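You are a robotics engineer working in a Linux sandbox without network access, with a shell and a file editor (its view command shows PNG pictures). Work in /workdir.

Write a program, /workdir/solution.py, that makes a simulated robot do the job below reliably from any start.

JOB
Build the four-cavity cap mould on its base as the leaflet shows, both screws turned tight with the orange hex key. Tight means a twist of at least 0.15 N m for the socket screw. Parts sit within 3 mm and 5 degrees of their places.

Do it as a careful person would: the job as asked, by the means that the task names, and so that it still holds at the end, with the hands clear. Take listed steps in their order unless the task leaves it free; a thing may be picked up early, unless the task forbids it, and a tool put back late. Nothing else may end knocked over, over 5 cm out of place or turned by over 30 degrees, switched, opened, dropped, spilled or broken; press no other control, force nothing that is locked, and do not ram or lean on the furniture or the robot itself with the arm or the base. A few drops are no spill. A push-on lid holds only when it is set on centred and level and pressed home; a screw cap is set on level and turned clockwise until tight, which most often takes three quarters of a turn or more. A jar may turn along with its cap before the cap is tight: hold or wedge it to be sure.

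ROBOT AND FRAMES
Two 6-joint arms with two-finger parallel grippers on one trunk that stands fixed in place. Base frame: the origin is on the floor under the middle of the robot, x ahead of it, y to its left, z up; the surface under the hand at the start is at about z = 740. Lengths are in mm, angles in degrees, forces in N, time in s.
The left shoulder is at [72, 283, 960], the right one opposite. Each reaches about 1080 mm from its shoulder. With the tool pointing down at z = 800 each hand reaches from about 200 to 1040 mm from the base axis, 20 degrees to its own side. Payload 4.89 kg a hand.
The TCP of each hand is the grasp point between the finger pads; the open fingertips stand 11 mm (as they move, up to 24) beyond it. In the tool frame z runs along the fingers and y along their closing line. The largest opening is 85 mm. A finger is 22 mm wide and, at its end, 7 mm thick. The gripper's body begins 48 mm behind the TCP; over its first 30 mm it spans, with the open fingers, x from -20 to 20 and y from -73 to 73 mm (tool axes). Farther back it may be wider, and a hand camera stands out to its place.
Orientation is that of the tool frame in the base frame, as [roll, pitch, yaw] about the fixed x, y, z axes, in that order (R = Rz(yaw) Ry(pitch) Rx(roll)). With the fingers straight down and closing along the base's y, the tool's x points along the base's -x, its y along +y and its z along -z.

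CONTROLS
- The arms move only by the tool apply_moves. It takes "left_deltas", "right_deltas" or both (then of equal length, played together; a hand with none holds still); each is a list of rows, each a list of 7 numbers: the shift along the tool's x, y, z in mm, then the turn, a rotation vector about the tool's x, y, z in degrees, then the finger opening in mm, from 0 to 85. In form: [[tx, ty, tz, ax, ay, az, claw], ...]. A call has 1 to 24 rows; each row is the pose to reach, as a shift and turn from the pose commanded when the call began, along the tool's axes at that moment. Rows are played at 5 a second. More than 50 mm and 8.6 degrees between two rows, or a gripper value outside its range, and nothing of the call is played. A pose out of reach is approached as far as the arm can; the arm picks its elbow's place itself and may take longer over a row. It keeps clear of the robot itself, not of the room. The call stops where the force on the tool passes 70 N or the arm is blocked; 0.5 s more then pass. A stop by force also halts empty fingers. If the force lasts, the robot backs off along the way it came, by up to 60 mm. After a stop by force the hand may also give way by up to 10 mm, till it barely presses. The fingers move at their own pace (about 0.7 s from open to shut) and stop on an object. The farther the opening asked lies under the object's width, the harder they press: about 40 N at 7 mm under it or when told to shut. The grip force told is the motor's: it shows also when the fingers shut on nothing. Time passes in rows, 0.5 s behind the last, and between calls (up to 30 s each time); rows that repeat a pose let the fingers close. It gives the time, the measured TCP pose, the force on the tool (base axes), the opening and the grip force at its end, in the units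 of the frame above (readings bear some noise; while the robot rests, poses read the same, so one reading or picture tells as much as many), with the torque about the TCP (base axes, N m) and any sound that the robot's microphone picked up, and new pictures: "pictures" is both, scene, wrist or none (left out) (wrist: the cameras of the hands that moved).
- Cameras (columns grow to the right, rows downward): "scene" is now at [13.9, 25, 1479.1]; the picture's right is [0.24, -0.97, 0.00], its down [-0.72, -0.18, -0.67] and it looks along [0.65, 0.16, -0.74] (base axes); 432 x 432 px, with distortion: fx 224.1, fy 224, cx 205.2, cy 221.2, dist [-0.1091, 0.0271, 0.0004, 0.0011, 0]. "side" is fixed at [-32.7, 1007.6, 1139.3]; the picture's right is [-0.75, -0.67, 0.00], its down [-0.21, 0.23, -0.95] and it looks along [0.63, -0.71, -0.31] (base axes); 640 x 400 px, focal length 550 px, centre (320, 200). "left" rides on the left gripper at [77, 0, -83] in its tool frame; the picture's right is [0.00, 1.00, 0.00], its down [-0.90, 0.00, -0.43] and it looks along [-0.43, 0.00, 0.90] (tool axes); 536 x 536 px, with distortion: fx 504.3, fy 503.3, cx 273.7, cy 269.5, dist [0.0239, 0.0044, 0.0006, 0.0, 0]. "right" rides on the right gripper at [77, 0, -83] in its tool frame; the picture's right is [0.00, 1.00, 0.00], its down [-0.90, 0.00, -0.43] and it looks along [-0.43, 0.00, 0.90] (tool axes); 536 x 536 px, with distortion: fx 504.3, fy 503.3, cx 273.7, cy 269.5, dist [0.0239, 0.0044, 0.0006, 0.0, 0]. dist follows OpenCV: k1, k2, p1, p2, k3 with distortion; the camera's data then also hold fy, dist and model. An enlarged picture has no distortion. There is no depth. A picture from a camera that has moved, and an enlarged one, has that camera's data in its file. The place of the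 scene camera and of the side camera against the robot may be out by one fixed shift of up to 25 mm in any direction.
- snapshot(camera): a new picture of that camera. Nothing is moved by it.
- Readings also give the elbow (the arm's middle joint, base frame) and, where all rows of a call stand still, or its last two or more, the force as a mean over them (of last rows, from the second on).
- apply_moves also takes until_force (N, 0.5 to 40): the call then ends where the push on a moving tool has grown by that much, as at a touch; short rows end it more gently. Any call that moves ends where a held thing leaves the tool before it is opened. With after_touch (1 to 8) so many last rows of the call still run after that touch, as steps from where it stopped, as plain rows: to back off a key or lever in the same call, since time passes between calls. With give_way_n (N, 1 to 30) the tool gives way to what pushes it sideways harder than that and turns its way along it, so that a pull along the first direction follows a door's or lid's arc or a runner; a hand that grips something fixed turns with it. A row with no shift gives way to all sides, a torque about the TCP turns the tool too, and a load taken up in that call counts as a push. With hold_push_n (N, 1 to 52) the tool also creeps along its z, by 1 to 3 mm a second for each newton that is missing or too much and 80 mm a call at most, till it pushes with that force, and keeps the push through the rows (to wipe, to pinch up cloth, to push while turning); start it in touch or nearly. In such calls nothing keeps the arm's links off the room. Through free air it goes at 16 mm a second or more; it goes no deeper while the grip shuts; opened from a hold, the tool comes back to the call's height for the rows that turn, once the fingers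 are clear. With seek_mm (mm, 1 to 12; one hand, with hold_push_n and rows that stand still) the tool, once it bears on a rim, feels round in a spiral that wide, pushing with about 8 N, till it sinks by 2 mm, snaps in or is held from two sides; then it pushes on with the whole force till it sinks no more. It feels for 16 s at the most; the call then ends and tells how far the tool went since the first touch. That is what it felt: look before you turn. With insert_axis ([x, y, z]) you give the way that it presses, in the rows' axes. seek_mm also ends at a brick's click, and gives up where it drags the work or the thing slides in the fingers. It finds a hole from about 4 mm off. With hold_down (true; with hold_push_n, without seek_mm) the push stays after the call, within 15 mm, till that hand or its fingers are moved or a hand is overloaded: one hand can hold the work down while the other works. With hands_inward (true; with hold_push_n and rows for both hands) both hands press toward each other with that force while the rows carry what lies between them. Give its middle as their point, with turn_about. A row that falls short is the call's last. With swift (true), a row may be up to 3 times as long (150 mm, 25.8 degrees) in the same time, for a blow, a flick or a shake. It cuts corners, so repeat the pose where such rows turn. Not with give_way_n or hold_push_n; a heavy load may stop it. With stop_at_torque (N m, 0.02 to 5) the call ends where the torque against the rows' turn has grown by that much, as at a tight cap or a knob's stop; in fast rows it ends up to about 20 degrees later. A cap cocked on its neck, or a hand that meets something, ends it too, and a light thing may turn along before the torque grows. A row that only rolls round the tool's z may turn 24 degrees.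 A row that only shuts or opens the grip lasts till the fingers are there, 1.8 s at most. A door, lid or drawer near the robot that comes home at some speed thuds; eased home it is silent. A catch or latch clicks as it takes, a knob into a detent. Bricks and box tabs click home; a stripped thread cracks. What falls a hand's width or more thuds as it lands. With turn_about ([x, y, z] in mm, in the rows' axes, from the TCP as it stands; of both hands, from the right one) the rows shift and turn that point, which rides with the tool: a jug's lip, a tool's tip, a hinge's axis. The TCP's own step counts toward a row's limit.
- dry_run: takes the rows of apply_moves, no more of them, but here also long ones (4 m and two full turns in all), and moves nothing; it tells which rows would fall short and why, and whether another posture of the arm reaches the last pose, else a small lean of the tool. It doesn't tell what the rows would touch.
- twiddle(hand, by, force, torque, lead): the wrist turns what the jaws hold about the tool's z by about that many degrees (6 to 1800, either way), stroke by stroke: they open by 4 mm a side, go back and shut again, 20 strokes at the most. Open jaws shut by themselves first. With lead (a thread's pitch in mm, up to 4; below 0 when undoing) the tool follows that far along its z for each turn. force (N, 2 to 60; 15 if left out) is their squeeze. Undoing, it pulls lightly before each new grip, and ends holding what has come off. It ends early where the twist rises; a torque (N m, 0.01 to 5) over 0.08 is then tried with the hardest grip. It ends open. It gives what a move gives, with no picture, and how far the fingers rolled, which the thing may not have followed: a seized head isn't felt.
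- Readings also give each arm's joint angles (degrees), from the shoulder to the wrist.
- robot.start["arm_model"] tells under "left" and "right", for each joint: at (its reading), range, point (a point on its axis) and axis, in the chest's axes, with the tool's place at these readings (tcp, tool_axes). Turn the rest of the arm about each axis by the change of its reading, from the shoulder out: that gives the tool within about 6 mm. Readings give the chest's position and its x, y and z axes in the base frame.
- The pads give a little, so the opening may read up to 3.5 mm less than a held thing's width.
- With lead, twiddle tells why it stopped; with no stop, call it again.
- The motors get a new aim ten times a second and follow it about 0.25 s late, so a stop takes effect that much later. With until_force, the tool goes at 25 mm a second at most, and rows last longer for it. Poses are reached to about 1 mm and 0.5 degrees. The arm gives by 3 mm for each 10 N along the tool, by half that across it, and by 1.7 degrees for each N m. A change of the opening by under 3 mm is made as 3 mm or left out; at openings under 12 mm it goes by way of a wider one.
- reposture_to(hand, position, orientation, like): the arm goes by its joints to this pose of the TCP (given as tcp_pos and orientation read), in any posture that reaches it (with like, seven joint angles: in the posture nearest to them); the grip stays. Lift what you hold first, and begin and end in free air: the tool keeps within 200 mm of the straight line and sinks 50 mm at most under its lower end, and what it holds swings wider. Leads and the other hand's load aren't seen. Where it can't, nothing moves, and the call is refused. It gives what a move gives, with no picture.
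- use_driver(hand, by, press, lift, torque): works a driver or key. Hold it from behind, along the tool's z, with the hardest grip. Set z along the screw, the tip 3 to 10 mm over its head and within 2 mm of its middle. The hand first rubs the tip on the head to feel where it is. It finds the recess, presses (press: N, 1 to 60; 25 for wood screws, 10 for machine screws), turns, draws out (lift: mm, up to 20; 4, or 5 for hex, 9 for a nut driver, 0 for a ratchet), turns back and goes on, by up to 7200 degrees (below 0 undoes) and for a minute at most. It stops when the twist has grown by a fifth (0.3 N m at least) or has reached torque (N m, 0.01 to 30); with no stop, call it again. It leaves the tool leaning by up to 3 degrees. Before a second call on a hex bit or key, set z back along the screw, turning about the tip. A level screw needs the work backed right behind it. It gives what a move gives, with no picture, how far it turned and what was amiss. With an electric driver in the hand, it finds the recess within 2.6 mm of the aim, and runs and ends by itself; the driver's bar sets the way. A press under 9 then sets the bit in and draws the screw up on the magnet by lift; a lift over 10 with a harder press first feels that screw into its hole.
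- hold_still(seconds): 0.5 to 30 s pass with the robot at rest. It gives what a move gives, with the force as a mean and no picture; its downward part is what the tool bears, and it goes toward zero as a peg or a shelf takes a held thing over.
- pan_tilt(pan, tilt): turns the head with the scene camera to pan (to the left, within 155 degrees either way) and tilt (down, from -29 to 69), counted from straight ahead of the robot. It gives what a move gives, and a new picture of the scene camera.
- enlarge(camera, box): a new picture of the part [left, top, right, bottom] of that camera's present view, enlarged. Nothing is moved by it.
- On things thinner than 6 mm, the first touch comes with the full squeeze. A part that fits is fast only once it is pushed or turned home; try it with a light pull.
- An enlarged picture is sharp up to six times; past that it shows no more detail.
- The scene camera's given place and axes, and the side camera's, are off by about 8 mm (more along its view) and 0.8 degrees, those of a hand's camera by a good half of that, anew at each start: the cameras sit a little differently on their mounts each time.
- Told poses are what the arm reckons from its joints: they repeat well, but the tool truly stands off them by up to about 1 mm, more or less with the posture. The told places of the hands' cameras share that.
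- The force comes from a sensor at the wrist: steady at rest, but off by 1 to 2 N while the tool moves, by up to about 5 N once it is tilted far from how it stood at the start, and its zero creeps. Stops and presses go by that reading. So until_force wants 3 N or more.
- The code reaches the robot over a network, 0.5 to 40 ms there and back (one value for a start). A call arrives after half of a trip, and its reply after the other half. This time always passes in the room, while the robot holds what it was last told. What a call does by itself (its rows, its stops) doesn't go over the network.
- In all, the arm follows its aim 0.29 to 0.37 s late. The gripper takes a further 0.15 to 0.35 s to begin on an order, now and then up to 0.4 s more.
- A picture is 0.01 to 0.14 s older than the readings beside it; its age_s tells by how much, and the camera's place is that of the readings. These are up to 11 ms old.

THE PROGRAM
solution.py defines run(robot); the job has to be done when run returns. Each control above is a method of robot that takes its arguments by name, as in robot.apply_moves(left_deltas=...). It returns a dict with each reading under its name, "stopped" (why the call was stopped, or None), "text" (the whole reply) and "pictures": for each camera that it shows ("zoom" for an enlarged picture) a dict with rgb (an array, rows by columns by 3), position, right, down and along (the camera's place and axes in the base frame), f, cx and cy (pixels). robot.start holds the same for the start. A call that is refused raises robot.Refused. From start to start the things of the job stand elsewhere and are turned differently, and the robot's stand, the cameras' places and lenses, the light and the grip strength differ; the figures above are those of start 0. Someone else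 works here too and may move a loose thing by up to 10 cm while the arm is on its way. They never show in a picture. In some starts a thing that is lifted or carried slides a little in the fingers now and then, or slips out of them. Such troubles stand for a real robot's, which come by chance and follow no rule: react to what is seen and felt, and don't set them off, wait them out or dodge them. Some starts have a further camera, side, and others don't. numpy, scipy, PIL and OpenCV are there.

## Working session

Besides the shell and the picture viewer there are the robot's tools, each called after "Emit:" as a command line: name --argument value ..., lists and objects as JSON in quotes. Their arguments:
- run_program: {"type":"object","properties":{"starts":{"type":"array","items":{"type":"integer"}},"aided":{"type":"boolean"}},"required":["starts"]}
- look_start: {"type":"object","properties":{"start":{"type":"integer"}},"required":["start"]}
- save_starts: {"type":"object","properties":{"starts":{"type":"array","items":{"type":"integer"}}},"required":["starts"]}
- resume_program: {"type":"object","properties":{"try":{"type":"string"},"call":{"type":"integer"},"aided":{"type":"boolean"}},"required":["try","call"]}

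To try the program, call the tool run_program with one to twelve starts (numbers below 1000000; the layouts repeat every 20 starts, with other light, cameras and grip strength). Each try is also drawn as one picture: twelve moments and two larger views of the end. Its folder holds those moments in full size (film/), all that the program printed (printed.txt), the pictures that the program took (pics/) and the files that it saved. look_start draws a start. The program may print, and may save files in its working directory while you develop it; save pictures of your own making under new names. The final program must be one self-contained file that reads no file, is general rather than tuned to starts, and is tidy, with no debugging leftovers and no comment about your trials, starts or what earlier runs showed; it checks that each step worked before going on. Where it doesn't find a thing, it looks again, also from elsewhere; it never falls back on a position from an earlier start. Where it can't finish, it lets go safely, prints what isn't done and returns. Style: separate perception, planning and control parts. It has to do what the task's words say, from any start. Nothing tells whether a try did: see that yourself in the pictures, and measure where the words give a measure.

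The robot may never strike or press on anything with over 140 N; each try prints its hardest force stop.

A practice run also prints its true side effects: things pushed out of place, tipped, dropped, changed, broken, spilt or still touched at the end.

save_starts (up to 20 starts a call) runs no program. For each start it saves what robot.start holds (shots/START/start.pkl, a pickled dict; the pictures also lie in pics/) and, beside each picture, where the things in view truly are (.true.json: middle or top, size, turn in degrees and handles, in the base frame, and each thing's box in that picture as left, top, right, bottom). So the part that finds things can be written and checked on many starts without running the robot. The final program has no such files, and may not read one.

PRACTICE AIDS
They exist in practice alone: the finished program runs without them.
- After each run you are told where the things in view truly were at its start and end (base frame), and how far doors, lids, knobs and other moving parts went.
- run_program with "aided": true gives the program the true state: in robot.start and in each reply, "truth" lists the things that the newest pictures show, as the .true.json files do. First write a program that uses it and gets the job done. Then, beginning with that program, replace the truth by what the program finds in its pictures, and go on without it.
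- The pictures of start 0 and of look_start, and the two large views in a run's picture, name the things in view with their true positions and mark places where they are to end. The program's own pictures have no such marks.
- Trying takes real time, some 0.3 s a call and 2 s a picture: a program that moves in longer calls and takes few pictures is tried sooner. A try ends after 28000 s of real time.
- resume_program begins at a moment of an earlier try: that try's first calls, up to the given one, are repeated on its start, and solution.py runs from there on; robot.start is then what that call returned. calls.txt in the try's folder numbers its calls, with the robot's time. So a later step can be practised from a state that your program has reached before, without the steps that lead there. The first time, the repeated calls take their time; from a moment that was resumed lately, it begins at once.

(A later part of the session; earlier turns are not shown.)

```bash
cd /workdir && echo '{}' > cfg.json && wc -l src/*.py && cat src/10_geometry.py src/20_kit.py src/25_hand.py
```

```text
   113 src/10_geometry.py
   277 src/20_kit.py
    24 src/25_hand.py
   562 src/30_perception.py
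   461 src/40_planning.py
   106 src/50_control.py
   547 src/60_skills.py
    47 src/70_job.py
  2137 total
"""Builds the four-cavity cap mould on its base, in the order of the leaflet.

Parts of this file: geometry, the kit, perception, planning, control, skills, the job.
Lengths are in mm and angles in degrees; a pose is a 4 x 4 matrix in the base frame.
"""
from contextlib import suppress
from copy import copy
from dataclasses import dataclass
from functools import cached_property, lru_cache, partial
from itertools import islice, permutations, product

import cv2
import numpy as np
from numpy.lib.stride_tricks import sliding_window_view
from scipy.optimize import least_squares
from scipy.spatial import ConvexHull
from scipy.spatial.transform import Rotation

# ======================================================================================
# Geometry
# ======================================================================================

UP = np.array([0.0, 0.0, 1.0])


def shift(x=0.0, y=0.0, z=0.0):
    pose = np.eye(4)
    pose[:3, 3] = x, y, z
    return pose


def turn(x=0.0, y=0.0, z=0.0):
    """The pose turned by a rotation vector."""
    pose = np.eye(4)
    pose[:3, :3] = cv2.Rodrigues(np.radians([x, y, z]))[0]
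    return pose


def motion(step):
    """The pose for six numbers: a shift and a rotation vector."""
    return shift(*step[:3]) @ turn(*step[3:])


def turn_of(pose):
    return Rotation.from_matrix(pose[:3, :3]).as_rotvec(degrees=True)


def step_of(pose):
    return np.r_[pose[:3, 3], turn_of(pose)]


def inverse(pose):
    return np.linalg.inv(pose)


def apply(pose, points):
    return np.asarray(points, float) @ pose[:3, :3].T + pose[:3, 3]


def length(vectors):
    return np.linalg.norm(vectors, axis=-1)


def unit(vectors):
    return vectors / np.maximum(length(vectors), 1e-9)[..., None]


def wrap(angle):
    return (angle + 180.0) % 360.0 - 180.0


def bearing(vector):
    return np.degrees(np.arctan2(vector[1], vector[0]))


def angle_between(a, b):
    return np.degrees(np.arctan2(length(np.cross(a, b)), a @ b))


def swing(a, b):
    """The shortest rotation vector that takes direction a to direction b."""
    return unit(np.cross(a, b)) * angle_between(a, b)


def distance_to_segment(points, start, end):
    along = np.clip((points - start) @ (end - start) / length(end - start) ** 2, 0, 1)
    return length(points - start - along[..., None] * (end - start))


def level(position, yaw=0.0):
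    return shift(*position) @ turn(z=yaw)


def raised(pose, height):
    return shift(z=height) @ pose


def tool_down(position, heading, tilt=0.0):
    """Fingers down, camera looking toward heading; a tilt of 25 makes it look straight down."""
    return level(position, heading) @ turn(y=180.0 + tilt)


def lean_and_heading(tool):
    """Splits a tool's orientation into its lean (a rotation vector) and its heading."""
    lean = swing(-UP, tool[:3, 2])
    return lean, bearing(-(turn(*-lean) @ tool)[:3, 0])


def apart(a, b):
    """The level distance between two poses."""
    return length(a[:2, 3] - b[:2, 3])


# ======================================================================================
# The kit: what its parts look like and where each belongs
# ======================================================================================

WOOD, STEEL, BRASS, BLUE, RED, BLACK = range(6)


def circle(radius, height, x=0.0):
    """An edge, like all edges an array of points, each with its direction: n x 2 x 3."""
    angles = np.linspace(0, 2 * np.pi, int(14 + 2 * radius), endpoint=False)
    spokes = np.c_[np.cos(angles), np.sin(angles), 0 * angles]
    return np.stack([[x, 0, height] + radius * spokes, np.cross(UP, spokes)], axis=1)


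def line(start, end):
    start, end = np.array(start, float), np.array(end, float)
    count = int(max(8, 2 + length(end - start) / 4))
    points = start + np.outer((np.arange(count) + 0.5) / count, end - start)
    return np.stack([points, np.tile(unit(end - start), (count, 1))], axis=1)


def flanks(start, end, radius, eye):
    """The two outlines of a rod, as the eye sees them."""
    axis = line(start, end)
    point, direction = axis[0]
    toward = eye - point - (eye - point) @ direction * direction
    near = min(1.0, radius / max(length(toward), 1e-9))
    aside = np.sqrt(1 - near**2) * np.cross(direction, unit(toward))
    return [axis + [radius * (near * unit(toward) + side * aside), np.zeros(3)] for side in (-1, 1)]


class Turned:
    """A round solid, given by the corners (radius, height) of its profile from the foot up."""

    def __init__(self, *profile):
        self.profile = np.array(profile, float)
        radius = self.profile[:, 0].max()
        self.bounds = np.array([[-radius, -radius, profile[0][1]], [radius, radius, profile[-1][1]]])

    def distance(self, points):
        radii, heights = self.profile.T
        flat = np.stack([length(points[..., :2]), points[..., 2]], axis=-1)
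        corners = np.vstack([[0, heights[0]], self.profile, [0, heights[-1]]])
        sides, offsets = np.diff(corners, axis=0), flat[..., None, :] - corners[:-1]
        along = np.clip((offsets * sides).sum(-1) / (sides**2).sum(-1), 0, 1)
        gap = length(offsets - along[..., None] * sides).min(-1)
        inside = flat[..., 0] < np.interp(flat[..., 1], heights, radii, left=-1, right=-1)
        return np.where(inside, -gap, gap)

    def edges(self, eye):
        edges = [circle(radius, height) for radius, height in self.profile]
        for (radius, low), (next_radius, high) in zip(self.profile, self.profile[1:]):
            if radius == next_radius:
                edges += flanks([0, 0, low], [0, 0, high], radius, eye)
        return edges


class HexRod:
    """A six-sided upright rod, one corner toward x."""

    def __init__(self, width, low, high):
        self.width, self.rise = width, (high - low) * UP
        self.corners = np.array([apply(turn(z=angle), [width / np.sqrt(3), 0, low]) for angle in range(0, 360, 60)])
        self.bounds = np.array([self.corners.min(0), self.corners.max(0) + self.rise])

    def distance(self, points):
        aside = (points @ unit(np.cross(UP, self.corners)).T).max(-1) - self.width / 2
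        return np.max([aside, self.bounds[0, 2] - points[..., 2], points[..., 2] - self.bounds[1, 2]], axis=0)

    def edges(self, eye):
        order = (self.corners @ np.cross(UP, eye)).argsort()
        return ([line(corner, corner + self.rise) for corner in self.corners[order[[0, -1]]]]
                + [line(*pair) for pair in zip(self.corners, np.roll(self.corners, 1, axis=0))])


class Block:
    """A box about the origin of its frame, its edges sharp or rounded."""

    def __init__(self, size, frame=None, rounding=0.0):
        self.frame = shift(z=size[2] / 2) if frame is None else frame
        self.half, self.rounding = np.array(size) / 2 - rounding, rounding
        corners = apply(self.frame, np.array(list(product((-0.5, 0.5), repeat=3))) * size)
        self.bounds = np.array([corners.min(0), corners.max(0)])

    def distance(self, points):
        beyond = np.abs(apply(inverse(self.frame), points)) - self.half
        return length(np.maximum(beyond, 0)) + np.minimum(beyond.max(-1), 0) - self.rounding

    def edges(self, eye):
        edges = []
        for axis, a, b in product(range(3), (-1, 1), (-1, 1)):
            ends = apply(self.frame, np.roll([[-1, a, b], [1, a, b]], axis, axis=1) * self.half)
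            edges += flanks(*ends, self.rounding, eye) if self.rounding else [line(*ends)]
        return edges


@dataclass(eq=False)
class Shape:
    """A kind of thing. Its origin is the middle of its foot and its length lies along x."""

    name: str
    colour: int
    solids: tuple
    holes: tuple = ()  # (x, radius) of each opening in the top face
    grip_width: float = 0.0
    grip_level: float = 0.0  # of the fingertips, above the foot
    countersink: float = 0.0  # how much wider the openings are in the bottom face

    def __post_init__(self):
        corners = np.vstack([solid.bounds for solid in self.solids])
        self.bounds = np.array([corners.min(0), corners.max(0)])
        self.radius, self.height = self.bounds[1, 1], self.bounds[1, 2]
        self.round = all(isinstance(solid, Turned) for solid in self.solids)
        self.reversible = self.round and np.ptp(self.solids[0].profile[:, 0]) < 1.5  # much alike either way up
        self.waist = (self.grip_level + self.height) / 2 * UP  # the middle of what the fingers hold

    def distance(self, points):
        return np.min([solid.distance(points) for solid in self.solids], axis=0)

    def edges(self, eye):
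        rims = [circle(radius, self.height, x) if eye[2] > 0 else circle(radius + self.countersink, 0, x)
                for x, radius in self.holes]
        return np.vstack(rims + [edge for solid in self.solids for edge in solid.edges(eye)])

    def beyond_outline(self, flat):
        """How far points (x, y) lie outside the shape, seen from above."""
        if self.round:
            return length(flat) - self.radius
        return (np.abs(flat) - self.bounds[1, :2]).max(-1)

    def on_top_face(self, flat):
        inside = self.beyond_outline(flat) < -1.0
        for x, radius in self.holes:
            inside &= length(flat - [x, 0]) > radius
        return inside

    @cached_property
    def skin(self):
        """Points that outline the shape."""
        return self.edges(np.array([300, 0, 1000]))[:, 0]

    @cached_property
    def flesh(self):
        """Points that fill the shape."""
        points = np.array(list(product(*np.linspace(*self.bounds, 12).T)))
        return points[(self.distance(points) < -0.8) & self.on_top_face(points[:, :2])]

    def resting(self, rotation):
        """The pose in which the shape, turned so, touches a floor, its middle over the origin."""
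        pose = rotation @ shift(*-self.bounds.mean(0))
        return raised(pose, -apply(pose, self.skin)[:, 2].min())


@dataclass(eq=False)
class Thing:
    shape: Shape
    pose: np.ndarray

    @property
    def top(self):
        return apply(self.pose, [0, 0, self.shape.height])

    @property
    def middle(self):
        return apply(self.pose, self.shape.bounds.mean(0))

    @property
    def skin(self):
        return apply(self.pose, self.shape.skin)

    @property
    def tilt(self):
        return angle_between(self.pose[:3, 2], UP)

    @property
    def upright(self):
        return self.tilt < 30

    def overturned(self):
        return Thing(self.shape, self.pose @ shift(z=self.shape.height) @ turn(y=180))

    def distance(self, points, horizon):
        """The distance of points from the thing, worked out no farther than the horizon."""
        local = apply(inverse(self.pose), points)
        low, high = self.shape.bounds
        near = ((local > low - horizon) & (local < high + horizon)).all(-1)
        gaps = np.full(near.shape, float(horizon))
        if near.any():
            gaps[near] = np.minimum(horizon, self.shape.distance(local[near]))
        return gaps


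def moved(things, move):
    return [Thing(thing.shape, move @ thing.pose) for thing in things]


def move_things(things, move):
    for thing in things:
        thing.pose = move @ thing.pose


def ends_of(thing):
    return [thing.pose @ shift(x=x) for x in thing.shape.bounds[:, 0]]


def members(groups):
    return [thing for group in groups for thing in group]


def pairs(*holes):
    return tuple((side * x, radius) for x, radius in holes for side in (-1, 1))


def plate(name, colour, height, holes, grip_level=1.5):
    return Shape(name, colour, (Block((268, 56, height)),), holes, 56.0, grip_level)


def turned(name, colour, profile, bore, grip_width, grip_level):
    return Shape(name, colour, (Turned(*profile),), ((0, bore),) if bore else (), grip_width, grip_level, 0.9)


BASE = Shape("mould base", STEEL, (Block((300, 110, 25)),),
             pairs((21, 15.3), (63, 15.3), (92, 4.15), (117, 6.35)))
RETAINER = plate("core retainer plate", BLACK, 12, pairs((21, 12.85), (63, 12.85), (92, 4.15), (117, 6.35)))
STRIPPER = plate("stripper plate", BLUE, 12, pairs((21, 16.75), (63, 16.75), (92, 7.5), (117, 6.15)))
CAVITY = plate("cavity plate", STEEL, 26, pairs((117, 9.75)) + ((0, 5.3),), grip_level=4.0)
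CORE = turned("core", STEEL, [(15, 0.2), (15, 6), (12.2, 6), (12.2, 37), (11.75, 46.4), (10.2, 48)], 0, 24.6, 24)
SCREW = turned("socket screw", BLACK, [(3.8, 0.8), (3.8, 16), (6.35, 16), (6.35, 24)], 3.5, 13.0, 13.5)
PILLAR = turned("guide pillar", STEEL, [(6, 0), (6, 75.8), (4.8, 77)], 0, 12.0, 56)
RING = turned("stripper ring", BRASS, [(15.45, 0), (16.4, 1), (16.4, 11), (15.45, 12)], 12.75, 32.6, 1.5)
BUSH = turned("guide bush", BRASS, [(9.3, 0.3), (9.3, 22), (12.4, 22), (12.4, 31.2), (11.6, 32)], 6.35, 24.5, 19)
SPRUE = turned("sprue bush", STEEL, [(5, 0), (5, 12), (12, 12), (12, 24.8), (10.8, 26)], 2.0, 24.0, 14.5)
LOCATOR = turned("locating ring", RED, [(23.85, 0), (24.8, 1), (24.8, 11), (23.85, 12)], 12.3, 49.6, 1.5)
KEY_HEAD = 110 * UP  # the middle of the key's handle
KEY = Shape("hex key", BRASS, (HexRod(5.9, 0.7, 100), Block((72, 18, 20), shift(*KEY_HEAD), rounding=5)),
            grip_width=18.0, grip_level=92.5)
KEY_HANDLE = turned("handle of the key", BRASS, [(10, 0), (10, 72)], 0, 0, 0)
KEY_TIP = Shape("tip of the key", BLACK, (HexRod(5.9, 0.7, 10),))
HOLDER = Shape("holder", STEEL, (Block((230, 50, 34)),), ((-95, 6.8), (-55, 6.8), (-18, 4.7), (18, 4.7), (97, 4.16)))
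LEAFLET = Shape("leaflet", STEEL, (Block((419, 300, 2), turn(x=57.7) @ shift(y=150, z=-1)),))
PRINTED_RINGS = np.array([[-160, 27, 43], [-36, 37, 59], [128, 24, 38]])  # red, in the leaflet's lowest row
PARKED_ARM = Shape("upper arm of the resting side", STEEL, (Turned((75, -55), (75, 500)),))

KEY_SLOT = level((97, 0, 5), 90)  # in the holder's frame
PLAY_IN_HOLDER = {PILLAR: [1, 1, 0, 4, 4, 0], KEY: [1, 1, 0, 4, 4, 8], SPRUE: [2, 2, 0, 0, 0, 0]}


def whole_kit():
    """All that stands on the table, in groups that stay together. The first of a group carries the rest."""
    holder = [Thing(HOLDER, np.eye(4)), Thing(PILLAR, shift(-95, 0, 5)), Thing(PILLAR, shift(-55, 0, 5)),
              Thing(SPRUE, shift(56, 0, 22)), Thing(KEY, KEY_SLOT)]
    singles = [LEAFLET, BASE, RETAINER, STRIPPER, CAVITY, LOCATOR] + 4 * [CORE, RING] + 2 * [BUSH, SCREW]
    return [holder] + [[Thing(shape, np.eye(4))] for shape in singles]


@dataclass(frozen=True)
class Seat:
    """The place of one part in the mould."""

    shape: Shape
    x: float  # along the base, from its middle
    level: float  # of the part's foot, above the table
    lead: float  # how far above that level the part first meets the mould
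    proud: float = 0.0  # how far above it the fingers run out of room and have to let go


CAVITY_XS, SCREW_XS, PILLAR_XS = (-63, -21, 21, 63), (-92, 92), (-117, 117)
BEFORE_TIGHTENING = ([Seat(CORE, x, 19, 6) for x in CAVITY_XS] + [Seat(RETAINER, 0, 25, 42)]
                     + [Seat(SCREW, x, 25, 12) for x in SCREW_XS])
AFTER_TIGHTENING = ([Seat(PILLAR, x, 5, 32) for x in PILLAR_XS] + [Seat(STRIPPER, 0, 37, 45)]
                    + [Seat(RING, x, 45, 22, 3) for x in CAVITY_XS] + [Seat(CAVITY, 0, 49, 33)]
                    + [Seat(BUSH, x, 53, 29, 3.5) for x in PILLAR_XS]
                    + [Seat(SPRUE, 0, 63, 12), Seat(LOCATOR, 0, 75, 14)])
SCREW_HEAD, SOCKET_DEPTH, SCREW_TRAVEL = 8.0, 5.3, 5.0
TIGHT_TORQUE = 0.15  # N m


# ======================================================================================
# The hand
# ======================================================================================

WIDE_OPEN = 85.0
HAND_BODY = [[80, 0, -98, 28], [0, -10, -110, 38], [0, 10, -110, 38],  # balls: x, y, z, radius
             [0, 0, -150, 45], [0, 0, -195, 42], [0, 0, -242, 42]]
CAMERA = shift(77, 0, -83) @ turn(y=-25.5) @ turn(z=90)  # as designed, in the tool frame


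def fingertips(opening):
    """How far the fingertips stand beyond the TCP."""
    return np.interp(opening, [25, 40, 56, 70, 85], [24.5, 22.6, 20, 17, 11])


def finger_sections(opening, side):
    """Cross-sections of one finger from its tip back, each as its corners in the tool frame."""
    tip, inner = fingertips(opening), opening / 2
    sections = [(tip, 11, inner + 7.5), (tip - 15, 11, inner + 12), (tip - 30, 11, inner + 18),
                (tip - 48, 18, inner + 33), (-50, 20, 72), (-78, 20, 72)]
    return np.array([[[x, side * y, z] for x in (-half, 0, half) for y in (inner, outer)]
                     for z, half, outer in sections])
```

```bash
cd /workdir && cat src/30_perception.py
```

```text
# ======================================================================================
# Perception
# ======================================================================================

# log(red / green) and log(blue / green) of each colour, less those of the table's wood.
TINTS = np.array([[0, 0], [-0.25, 0.41], [0.25, -0.55], [-1.05, 1.1], [1.5, 0.3]], np.float32)
FAINT_EDGE = 0.07  # the contrast at which an edge counts half


def sample(image, pixels, interpolation=cv2.INTER_LINEAR):
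    grid = np.clip(pixels, -1, 4096).astype(np.float32).reshape(len(pixels), -1, 2)
    values = cv2.remap(image, grid, None, interpolation, borderMode=cv2.BORDER_REPLICATE)
    return values.reshape(pixels.shape[:-1] + image.shape[2:])


def tones(rgb, blur, floor):
    """Brightness, redness and blueness of each pixel, on a log scale."""
    red, green, blue = cv2.split(np.log(cv2.GaussianBlur(rgb.astype(np.float32), (0, 0), blur) + floor))
    return cv2.merge([green, red - green, blue - green])


def told_pose(picture):
    pose = shift(*picture["position"])
    left, _, right = np.linalg.svd(np.c_[picture["right"], picture["down"], picture["along"]])
    pose[:3, :3] = left @ right
    return pose


class Camera:
    """A hand's camera: how it sits on its mount, and the tint in which it shows the table."""

    def __init__(self):
        self.mount, self.calibrated, self.wood = np.eye(4), False, None

    def learn_wood(self, views):
        tints = np.vstack([tones(view.rgb, 1.0, 6)[::4, ::4, 1:].reshape(-1, 2) for view in views])
        warmth = tints[:, 0] - tints[:, 1]
        self.wood = np.median(tints[(warmth > 0.35) & (warmth < 1.0)], axis=0)


class View:
    """One picture of a hand's camera."""

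    def __init__(self, picture, camera, opening):
        self.rgb, self.camera, self.opening = np.asarray(picture["rgb"], np.uint8), camera, opening
        self.told = told_pose(picture)
        self.tool = self.told @ inverse(CAMERA)
        self.focal = np.array([picture["f"], picture.get("fy", picture["f"])])
        self.centre = np.array([picture["cx"], picture["cy"]]) - 0.5
        self.distortion = picture.get("dist", np.zeros(5))
        self.size = np.array(self.rgb.shape[1::-1])
        self.heeded = np.ones(self.rgb.shape[:2], np.uint8)

    @property
    def pose(self):
        return self.told @ self.camera.mount

    @property
    def eye(self):
        return self.pose[:3, 3]

    def project(self, points):
        local = apply(inverse(self.pose), points)
        x, y = np.moveaxis(local[..., :2] / np.maximum(local[..., 2:], 1.0), -1, 0)
        k1, k2, p1, p2, k3 = self.distortion
        square = np.minimum(x * x + y * y, 1.0)
        gain = 1 + square * (k1 + square * (k2 + square * k3)) + 2 * (p1 * y + p2 * x)
        return np.stack([x * gain + p2 * square, y * gain + p1 * square], -1) * self.focal + self.centre

    def pixel_size(self, point):
        return max(apply(inverse(self.pose), point)[2], 50.0) / self.focal[0]

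    def frames(self, points):
        pixels = self.project(points)
        return ((pixels > 3) & (pixels < self.size - 4)).all(-1)

    def on_level(self, pixel, height):
        """The point at this height that a pixel shows."""
        ray = self.pose[:3, :3] @ np.r_[(pixel - self.centre) / self.focal, 1]
        return self.eye + ray * (self.eye[2] - height) / max(-ray[2], 0.4)

    @property
    def beside_fingers(self):
        mask = np.ones(self.rgb.shape[:2], np.uint8)
        margin = 3 if self.camera.calibrated else 40
        for side in (-1, 1):
            sections = self.project(apply(self.tool, finger_sections(self.opening, side)))
            for first, second in zip(sections, sections[1:]):
                hull = cv2.convexHull(np.vstack([first, second]).astype(np.int32))
                cv2.fillConvexPoly(mask, hull, 0)
                cv2.polylines(mask, [hull], True, 0, margin)
        return mask

    def shows(self, points):
        """Which points lie in the picture and not behind the fingers."""
        return self.frames(points) & (sample(self.beside_fingers, self.project(points), cv2.INTER_NEAREST) > 0)

    @cached_property
    def colours(self):
        tone = tones(self.rgb, 0.7, 6)
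        labels = length(tone[:, :, None, 1:] - self.camera.wood - TINTS).argmin(-1).astype(np.uint8)
        brightness = tone[..., 0]
        usual = np.median(brightness[labels == WOOD] if np.mean(labels == WOOD) > 0.05 else brightness)
        labels[(labels <= STEEL) & (brightness < usual - 0.95)] = BLACK
        return labels

    def colours_at(self, points):
        return sample(self.colours, self.project(points), cv2.INTER_NEAREST)


@lru_cache(maxsize=6)
def slopes(view, blur):
    """The picture's gradients, scaled so that a step reads as its contrast."""
    tone = tones(view.rgb, blur, 15) * np.float32([0.7, 1.2, 1.0])
    return [cv2.Sobel(tone, -1, dx, 1 - dx, scale=np.hypot(blur, 1.0) * 2.5 / 8) * view.heeded[..., None]
            for dx in (1, 0)]


def edge_contrast(view, pixels, normals, blur):
    """The squared contrast across and along an edge that is thought to run through these pixels."""
    by_x, by_y = (sample(image, pixels) for image in slopes(view, blur))
    nx, ny = normals[..., :1].astype(np.float32), normals[..., 1:].astype(np.float32)
    return ((by_x * nx + by_y * ny) ** 2).sum(-1), ((by_x * ny - by_y * nx) ** 2).sum(-1)


def edge_likeness(across, along):
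    return across / (across + 6 * along + FAINT_EDGE**2)


def edge_pixels(view, edges):
    pixels = view.project(edges[:, 0])
    directions = unit(view.project(edges[:, 0] + 0.1 * edges[:, 1]) - pixels)
    return pixels, directions[:, ::-1] * [1, -1]


def carried(edges, move):
    return np.stack([apply(move, edges[:, 0]), edges[:, 1] @ move[:3, :3].T], axis=1)


def unhidden(points, eye, things):
    """Which points have none of the things between them and the eye."""
    reaches = np.cumsum(np.minimum(0.6 * 1.25 ** np.arange(36), 5.0))
    rays = points[:, None] + unit(eye - points)[:, None] * reaches[:, None]
    free = np.ones(len(points), bool)
    for thing in things:
        free[free] = (thing.distance(rays[free], 0.0) > -0.12).all(1)
    return free


def visible_edges(view, things, others=(), held=False):
    edges = np.vstack([carried(thing.shape.edges(apply(inverse(thing.pose), view.eye)), thing.pose)
                       for thing in things])
    edges = edges[view.frames(edges[:, 0]) if held else view.shows(edges[:, 0])]
    return edges[unhidden(edges[:, 0], view.eye, [*things, *others])]


def match_edges(view, edges, band):
    """For each model edge point: the nearest picture edge within a band, its normal, a weight."""
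    pixels, normals = edge_pixels(view, edges)
    offsets = np.arange(-np.ceil(2 * band), np.ceil(2 * band) + 1) / 2
    across, along = edge_contrast(view, pixels[:, None] + offsets[:, None] * normals[:, None], normals[:, None], 0.8)
    before, here, after = across[:, :-2], across[:, 1:-1], across[:, 2:]
    merit = edge_likeness(here, along[:, 1:-1]) * ((here >= before) & (here > after))
    best = np.arange(len(edges)), (merit * here**0.1 * np.exp(-((offsets[1:-1] / band) ** 2))).argmax(1)
    peak = (before[best] - after[best]) / np.minimum(before[best] - 2 * here[best] + after[best], -1e-9)
    found = offsets[1:-1][best[1]] + np.clip(peak, -1, 1) / 4
    return pixels + found[:, None] * normals, normals, merit[best] ** 2


@dataclass
class Fit:
    """A rigid move that lays the model on the picture, and the share of its edges found there."""

    move: np.ndarray
    support: float = 0.0
    count: int = 0


class Locator:
    """Finds things that stay together in some views, within a leeway about the axes of a pivot."""

    def __init__(self, views, things, pivot, leeway, others=(), held=False):
        self.views, self.things, self.others, self.held = views, things, others, held
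        self.pivot, self.leeway = pivot, np.array(leeway, float)
        self.pixel = np.mean([view.pixel_size(pivot[:3, 3]) for view in views])
        self.grain = max(0.8, 1.5 * self.pixel, self.leeway[:3].max() / 9)

    def best(self):
        fits = [(self.refined(step), step) for step in [np.zeros(6), *self.likely_steps()]]
        return max(fits, key=lambda pair: pair[0].support - 0.01 * pair[1].any())[0]

    def move(self, step):
        return self.pivot @ motion(step) @ inverse(self.pivot)

    def outlines(self, step):
        """Each view with the edges that it would show after a step, given as they lie before it."""
        things = moved(self.things, self.move(step))
        shown = {view: visible_edges(view, things, self.others, self.held) for view in self.views}
        return {view: carried(edges, inverse(self.move(step))) for view, edges in shown.items() if len(edges) >= 12}

    def pixels(self, outlines, step):
        return np.vstack([view.project(apply(self.move(step), edges[:, 0])) for view, edges in outlines.items()])

    def likeness(self, outlines, step, shifts, blur, most):
        """For each further shift after a step, the share of the edges that the views show."""
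        parts = []
        for view, edges in outlines.items():
            edges = carried(edges[:: 1 + len(edges) // most], self.move(step))
            pixels = view.project(edges[:, 0] + (shifts @ self.pivot[:3, :3].T)[:, None])
            parts.append(edge_likeness(*edge_contrast(view, pixels, edge_pixels(view, edges)[1], round(max(0.8, blur), 1))))
        return np.hstack(parts).mean(1)

    def grids(self, outlines):
        """The shifts and the turns to try: each axis spaced by what it alone changes in the pictures."""
        axes, pixels = np.flatnonzero(self.leeway > 0.5), self.pixels(outlines, np.zeros(6))
        flows = [(self.pixels(outlines, np.eye(6)[axis]) - pixels).ravel() for axis in axes]
        own_flows = np.abs(np.diag(np.linalg.qr(np.transpose(flows), mode="r"))) / np.sqrt(len(pixels))
        values = [[0.0]] * 6
        for axis, flow in zip(axes, own_flows):
            spacing = min(8.0, self.grain / self.pixel / max(flow, 1e-6))
            count = np.round(self.leeway[axis] / spacing - 0.2)
            values[axis] = np.arange(-count, count + 1) * spacing
        return np.array(list(product(*values[:3]))), np.array(list(product(*values[3:])))

    def likely_steps(self, wanted=4):
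        """Tries a grid of shifts and turns against the blurred pictures."""
        if not (unturned := self.outlines(np.zeros(6))):
            return []
        (shifts, rotations), ranked = self.grids(unturned), []
        for rotation in rotations:
            step = np.r_[0, 0, 0, rotation]
            if outlines := self.outlines(step) if length(rotation) > 6 else unturned:
                scores = self.likeness(outlines, step, shifts, 0.45 * self.grain / self.pixel, 200)
                for _ in range(2):
                    top = scores.argmax()
                    ranked.append((scores[top], np.r_[shifts[top], rotation]))
                    scores[length(shifts - shifts[top]) < 2.1 * self.grain] = 0
        return [step for score, step in sorted(ranked, key=lambda pair: -pair[0])[:wanted] if score and step.any()]

    def refined(self, step, bands=(1.5, 1.2, 0.9, 0.7, 0.7)):
        """Draws the model onto the nearest edges in ever narrower bands, by robust least squares."""
        if not (outlines := self.outlines(step)):
            return Fit(np.eye(4))
        noise = np.hypot(0.3, 0.15 / self.pixel)
        stiffness = np.diag(np.maximum(self.leeway / 2, 1e-4) ** -2)
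        for band in np.maximum(np.array(bands) * self.grain / self.pixel, 2.0):
            matches = [match_edges(view, carried(edges, self.move(step)), band) for view, edges in outlines.items()]
            targets, normals, weights = map(np.concatenate, zip(*matches))

            def misses(trial):
                return ((self.pixels(outlines, trial) - targets) * normals).sum(1)

            miss = misses(step)
            slope = np.array([misses(step + 0.01 * axis) - miss for axis in np.eye(6)]).T / 0.01
            for _ in range(3):
                trust = weights / (1 + (miss / max(1.2, band / 3)) ** 2) * 30 / len(miss) / noise**2
                change = np.linalg.solve(slope.T * trust @ slope + stiffness, -slope.T * trust @ miss - stiffness @ step)
                step, miss = step + change, miss + slope @ change
        support, = self.likeness(outlines, step, np.zeros((1, 3)), 0.2 / self.pixel, 2000)
        return Fit(self.move(step), float(support), len(miss))


def colour_share(view, thing, colour):
    """How much of a thing shows a colour; of one that stands, how much of its top face."""
    shape = thing.shape
    flat = np.array(list(product(*np.linspace(*shape.bounds[:, :2], 25).T, [shape.height])))
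    points = apply(thing.pose, flat[shape.on_top_face(flat[:, :2])] if thing.upright else shape.flesh)
    points = points[view.shows(points)]
    return np.mean(view.colours_at(points) == colour) if len(points) else 0.0


class Plan:
    """The views laid together on one level plane, as seen from straight above."""

    def __init__(self, views, height, cell):
        reached = [view.on_level(view.size * corner, height)[:2] for view in views for corner in product((0, 1), repeat=2)]
        low, high = np.min(reached, axis=0), np.max(reached, axis=0)
        xs, ys = np.meshgrid(np.arange(low[0], high[0], cell), np.arange(low[1], high[1], cell))
        self.points = np.dstack([xs, ys, np.full(xs.shape, height)])
        self.layers = [np.where(view.shows(self.points), view.colours_at(self.points), 255) for view in views]
        self.covers = np.sum([layer != 255 for layer in self.layers], axis=0)

    def share(self, colour):
        votes = np.sum([layer == colour for layer in self.layers], axis=0)
        return (votes / np.maximum(self.covers, 1)).astype(np.float32)


def colour_patches(views, shape, table, wanted):
    """Poses at which a patch of the shape's colour has about the outline of its top."""
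    cell = 1.5 if shape.round else 4.0
    plan = Plan(views, table + shape.height, cell)
    own, seen = plan.share(shape.colour), (plan.covers > 0).astype(np.float32)
    steps = np.arange(-(half := int((length(shape.bounds[1, :2]) + 20) / cell)), half + 1) * cell
    best, best_yaw = np.zeros_like(own), np.zeros_like(own)

    def mean(image, region):
        return cv2.filter2D(image, -1, np.float32(region / region.sum()), borderType=cv2.BORDER_CONSTANT)

    for yaw in [0] if shape.round else range(0, 180, 3):
        flat = np.dstack(np.meshgrid(steps, steps)) @ turn(z=yaw)[:2, :2]
        face, beyond = shape.on_top_face(flat), shape.beyond_outline(flat)
        around = (beyond > 1.5 * cell) & (beyond < 4.5 * cell)
        score = mean(own, face) / np.maximum(mean(seen, face), 0.7)
        score *= mean(seen - own, around) / np.maximum(mean(seen, around), 0.7)
        best_yaw[score > best] = yaw
        best = np.maximum(best, score)
    poses = []
    while len(poses) < wanted and best.max() > 0.3:
        top = np.unravel_index(best.argmax(), best.shape)
        poses.append(level([*plan.points[top][:2], table], best_yaw[top]))
        best[length(plan.points - plan.points[top]) < max(14.0, 0.3 * shape.bounds[1, 0])] = 0
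    return poses


def on_table(view, things, reach, others=()):
    """Fits things that rest together at a known height. An uncalibrated camera needs more leeway."""
    first, slack = things[0], 0.0 if view.camera.calibrated else 1.0
    yaw = reach / 4 if not first.shape.round else 3 * reach * abs(np.sin(np.radians(first.tilt)))
    pivot = first.pose if first.upright else level(first.middle)
    return Locator([view], things, pivot, [reach, reach, 18 * slack, slack / 2, slack / 2, yaw], others).best()


def wood_share(view, thing):
    """How much of the table just around a standing thing shows as bare wood."""
    low, high = thing.shape.bounds[:, :2]
    flat = np.array(list(product(*np.linspace(low - 14, high + 14, 12).T)))
    rim = flat[np.maximum(low - flat, flat - high).max(1) > 13]
    points = apply(thing.pose, np.c_[rim, np.zeros(len(rim))])
    points = points[view.shows(points)]
    return np.mean(view.colours_at(points) == WOOD) if len(points) else 0.0


def sighting(views, things, others=()):
    """Checks a supposed group of standing things. Gives a merit, and its first thing where the views show it."""
    counts, merits, found = [], [], []
    for view in views:
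        fit = on_table(view, things, 12.0, others)
        if fit.count >= 25:
            first = moved(things, fit.move)[0]
            ray = first.top - view.eye
            foot = first.pose[:3, 3] + ray * (things[0].top - first.top)[2] / ray[2]
            colour = 1.0 if first.shape is LEAFLET else colour_share(view, first, first.shape.colour)
            counts.append(fit.count)
            merits.append(fit.support * min(1.0, colour / 0.5) * min(1.0, wood_share(view, first) / 0.35))
            found.append(Thing(first.shape, level(foot, bearing(first.pose[:2, 0]))))
    if not found:
        return 0.0, things[0]
    return np.average(merits, weights=counts), found[np.argmax(np.multiply(counts, merits))]


def leaflet_poses(views, table):
    """Poses at which red spots lie as the rings printed on the leaflet do."""
    plan = Plan(views, table + PRINTED_RINGS[:, 2].mean(), 2.0)
    count, labels = cv2.connectedComponents(cv2.dilate(np.uint8(plan.share(RED) > 0), np.ones((3, 3))))
    spots = np.array([plan.points[labels == label].mean(0) for label in range(1, count)])
    rings, poses = PRINTED_RINGS * [1, 1, 0], []
    for first, last in permutations(spots, 2):
        pose = level([*first[:2], table], bearing(last - first) - bearing(rings[2] - rings[0])) @ shift(*-rings[0])
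        if all(length((spots - ring)[:, :2]).min() < 22 for ring in apply(pose, rings)):
            poses.append(pose)
    return poses


def large_candidates(views, group, table):
    shape, own = group[0].shape, moved(group, inverse(group[0].pose))
    if shape is LEAFLET:
        poses = leaflet_poses(views, table)
    else:
        markers = {shape, *[thing.shape for thing in group if thing.shape.holes and not thing.shape.round][-1:]}
        poses = [pose @ turn(z=yaw) for marker in markers for pose in colour_patches(views, marker, table, 4)
                 for yaw in ((0, 180) if len(group) > 1 else (0,))]
    return [sighting(views, moved(own, pose)) for pose in poses]


def small_candidates(view, shape, table, others):
    trials = [Thing(shape, pose) for pose in colour_patches([view], shape, table, 10)]
    sightings = [sighting([view], [trial], others) for trial in trials
                 if not any(overlap(trial, other) for other in others)]
    return [(merit - 0.15, thing) for merit, thing in sightings]


def overlap(a, b):
    """Whether two supposed things claim the same spot of the table."""
    def within(first, second):
        low, high = second.shape.bounds
        spot = apply(inverse(second.pose), [*first.middle[:2], second.middle[2]])
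        return ((spot > low) & (spot < high)).all()

    return within(a, b) or within(b, a) or length((a.middle - b.middle)[:2]) < 17


def discover(views, lost, table, known):
    """Looks for the lost groups standing on the table. Gives those that it finds, moved to where they are."""
    found = []
    for small in (False, True):
        candidates = []
        for shape, group in {group[0].shape: group for group in lost if group[0].shape.round == small}.items():
            if small:
                candidates += members(small_candidates(view, shape, table, known + members(found)) for view in views)
            else:
                candidates += large_candidates(views, group, table)
        for merit, first in sorted(candidates, key=lambda entry: -entry[0]):
            wanted = [group for group in lost if group[0].shape is first.shape and group not in found]
            taken = any(overlap(first, other) for other in known + members(found))
            if wanted and merit > 0.4 and not taken:
                move_things(wanted[0], first.pose @ inverse(wanted[0][0].pose))
                found.append(wanted[0])
    return found


def silhouettes(view, things):
    mask = np.zeros(view.rgb.shape[:2], np.uint8)
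    for thing in things:
        for solid in thing.shape.solids:
            pixels = view.project(apply(thing.pose, np.vstack(solid.edges(1000 * UP))[:, 0]))
            cv2.fillConvexPoly(mask, cv2.convexHull(np.clip(pixels, -9999, 9999).astype(np.int32)), 1)
    return cv2.dilate(mask, np.ones((9, 9))) > 0


def blind_to(view, things):
    """A copy of the view in which soft shadows and the edges of the things and of the fingers do not count."""
    blind = copy(view)
    fine, broad = (length(np.dstack(slopes(view, blur))) for blur in (0.8, 3.0))
    blind.heeded = view.beside_fingers & (fine > 0.55 * broad)
    for point, direction in visible_edges(view, things):
        start, end = view.project(point + np.outer((-2.5, 2.5), direction)).round().astype(int).tolist()
        cv2.line(blind.heeded, start, end, 0, 4)
    return blind


def edge_maps(view, directions=12):
    """For edges of each direction, how much every pixel looks like one."""
    pixels = np.dstack(np.meshgrid(*map(np.arange, view.size)))
    normals = [turn(z=angle)[:2, 0] for angle in np.arange(directions) * 180 / directions]
    return np.array([edge_likeness(*edge_contrast(view, pixels, normal, 1.0)) ** 2 for normal in normals])


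def every_way_up(shape, spot):
    """Poses of a round shape, its middle at a spot and its axis in all directions."""
    spacing = np.clip(330 / np.hypot(shape.radius, shape.height / 2), 9, 18)
    return [level(spot, yaw) @ turn(y=tilt) @ shift(z=-shape.height / 2)
            for tilt in np.linspace(0, 180, 2 * int(90 / spacing) + 1) if tilt < 91 or not shape.reversible
            for yaw in np.linspace(0, 360, int(1.01 + 360 * np.sin(np.radians(tilt)) / spacing), endpoint=False)]


def freely_fitted(views, thing, others):
    """Draws a thing onto the edges of several views, free to shift and lean. Gives the fit and the moved thing."""
    for bands in ((4, 3, 2, 1.5), (1.5, 1, 0.7)):
        pivot, leeway = thing.pose @ shift(*thing.shape.bounds.mean(0)), [8, 8, 8, 25, 25, 0 if thing.shape.round else 25]
        fit = Locator(views, [thing], pivot, leeway, others).refined(np.zeros(6), bands)
        thing, = moved([thing], fit.move)
    return fit, thing


class Search:
    """Looks for a stray thing, lying anyhow, among the edges that no known thing accounts for."""

    def __init__(self, views, known, table):
        self.views, self.known, self.table = [blind_to(view, known) for view in views], known, table
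        self.maps = {view: edge_maps(view) for view in self.views}

    def suspect_spots(self, shape, allowed, wanted):
        """The allowed points at which the views agree on stray edges beside the shape's colour."""
        alike = [thing for thing in self.known if thing.shape is LEAFLET
                 or thing.shape.colour == shape.colour and (thing.shape.round or thing.shape is KEY)]
        floor = Plan(self.views, self.table, 4.0).points
        points = np.vstack([floor + height * UP for height in np.arange(8, max(95, shape.height + 50), 10)])
        logs, covers = np.zeros((2, *points.shape[:2]))
        for view, maps in self.maps.items():
            coloured = cv2.dilate(np.uint8(view.colours == shape.colour), np.ones((7, 7)))
            edges = maps.reshape(2, 2, -1, *maps.shape[1:]).max(2) * coloured * ~silhouettes(view, alike)
            spread = np.array([[cv2.GaussianBlur(one, (0, 0), 12) for one in half] for half in edges])
            crossing = np.sqrt(spread.prod(0)).sum(0)
            shown = view.shows(points)
            logs += shown * np.log(0.003 + sample(crossing, view.project(points)))
            covers += shown
        scores = np.exp((logs - 2.4) / (covers + 0.4)) * allowed(points) * (1 - (points[..., 2] - self.table) / 400)
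        spots = []
        while len(spots) < wanted and scores.max() > 0.008:
            spots.append(points[np.unravel_index(scores.argmax(), scores.shape)])
            scores[length((points - spots[-1])[..., :2]) < 40] = 0
        return spots

    def slide(self, shape, poses, spot, wanted):
        """Shifts each trial pose to where it suits the views best. Gives the best few that differ."""
        steps = 2.0 * np.arange(-(count := min(22, 8 + shape.height // 4)), count + 1)
        shifts, lookups, ranked = np.array(list(product(steps, steps, range(-16, 17, 2)))), {}, []
        for view, maps in self.maps.items():
            flows = np.round((view.project(spot + shifts) - view.project(spot)) / 2).astype(int)
            reach = np.abs(flows).max()
            coarse = [np.pad(cv2.GaussianBlur(cv2.dilate(one, np.ones((3, 3))), (0, 0), 2)[::2, ::2], reach) for one in maps]
            lookups[view] = sliding_window_view(np.array(coarse), [2 * reach + 1] * 2, (1, 2)), (flows + reach).T
        for pose in poses:
            total, count = np.zeros(len(shifts)), 50
            for view, (windows, (columns, rows)) in lookups.items():
                pixels, normals = edge_pixels(view, visible_edges(view, [Thing(shape, pose)]))
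                directions = np.round(bearing(normals.T) / 180 * len(windows)).astype(int) % len(windows)
                x, y = np.round(pixels / 2).astype(int).T
                total, count = total + windows[directions, y, x].sum(0)[rows, columns], count + len(pixels)
            ranked.append((total.max() / count, shift(*shifts[total.argmax()]) @ pose))
        best = []
        for score, pose in sorted(ranked, key=lambda pair: -pair[0]):
            if len(best) < wanted and all(length(apply(pose, shape.bounds) - apply(other, shape.bounds)).max() > 9 for other in best):
                best.append(pose)
        return best

    def judged(self, thing):
        """Refines a supposed thing. Gives a merit, and the thing where the views show it."""
        fit, thing = freely_fitted(self.views, thing, self.known)
        unobstructed = sum(len(visible_edges(view, [thing])) for view in self.views)
        colour = max(colour_share(view, thing, thing.shape.colour) for view in self.views)
        sound = fit.count > 60 and thing.skin[:, 2].min() > self.table - 5
        return sound * fit.support * min(1.0, fit.count / (0.6 * unobstructed + 1)) * min(1.0, colour / 0.4), thing

    def candidates(self, shape, spot):
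        if shape.round:
            trials = every_way_up(shape, spot)
            trials += [raised(trials[end], height) for end in (0, -1) for height in (-25, 25, 45)]
        elif shape is KEY:
            trials = [handle @ shift(z=KEY_HANDLE.height / 2) @ turn(y=90) @ turn(x=roll) @ turn(y=skew) @ shift(*-KEY_HEAD)
                      for handle in self.slide(KEY_HANDLE, every_way_up(KEY_HANDLE, spot), spot, 1)
                      for roll in range(0, 360, 6) for skew in (-4, 0, 4)]
        else:
            seeds = members(colour_patches(self.views, shape, self.table + height, 1) for height in (5, 30, 55))
            trials = [seed @ turn(y=pitch) @ turn(x=roll)
                      for seed in seeds for pitch in range(-15, 16, 5) for roll in range(-36, 37, 12)]
        return [self.judged(Thing(shape, pose)) for pose in self.slide(shape, trials, spot, 8)]


def calibrate(camera, views, things):
    """Finds how the camera sits on its mount, so that all views agree on where the things are.

    Gives the move that brings each thing to its place; all share one rise, that of the table.
    """
    def moves(values):
        return [thing.pose @ level([x, y, values[6]], yaw) @ inverse(thing.pose)
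                for thing, (x, y, yaw) in zip(things, values[7:].reshape(-1, 3))]

    def misses(values):
        camera.mount, placed = motion(values[:6]), moves(values)
        return np.concatenate([values / spread] + [
            weights * ((view.project(apply(placed[index], points)) - targets) * normals).sum(1)
            for view, index, points, targets, normals, weights in matches])

    spread = np.r_[[30.0] * 3, [3.0] * 3, 3.0, np.ravel([[60, 60, 0.01 if t.shape.round else 10] for t in things])]
    values = np.zeros(len(spread))
    for reach in (14.0, 2.0):
        matches = []
        placed = [Thing(thing.shape, move @ thing.pose) for thing, move in zip(things, moves(values))]
        for view, (index, thing) in product(views, enumerate(placed)):
            others = [other for other in placed if other is not thing]
            fit = on_table(view, [thing], reach, others)
            if fit.count >= 40 and fit.support > 0.4:
                edges = visible_edges(view, moved([thing], fit.move), others)
                targets, normals, weights = match_edges(view, edges, 2.5)
                points = apply(things[index].pose @ inverse(fit.move @ thing.pose), edges[:, 0])
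                matches.append((view, index, points, targets, normals, np.sqrt(weights * 50 / len(edges))))
        values = least_squares(misses, values, loss="soft_l1", f_scale=0.3, x_scale="jac", max_nfev=15).x
        camera.mount, camera.calibrated = motion(values[:6]), True
    return moves(values)
```

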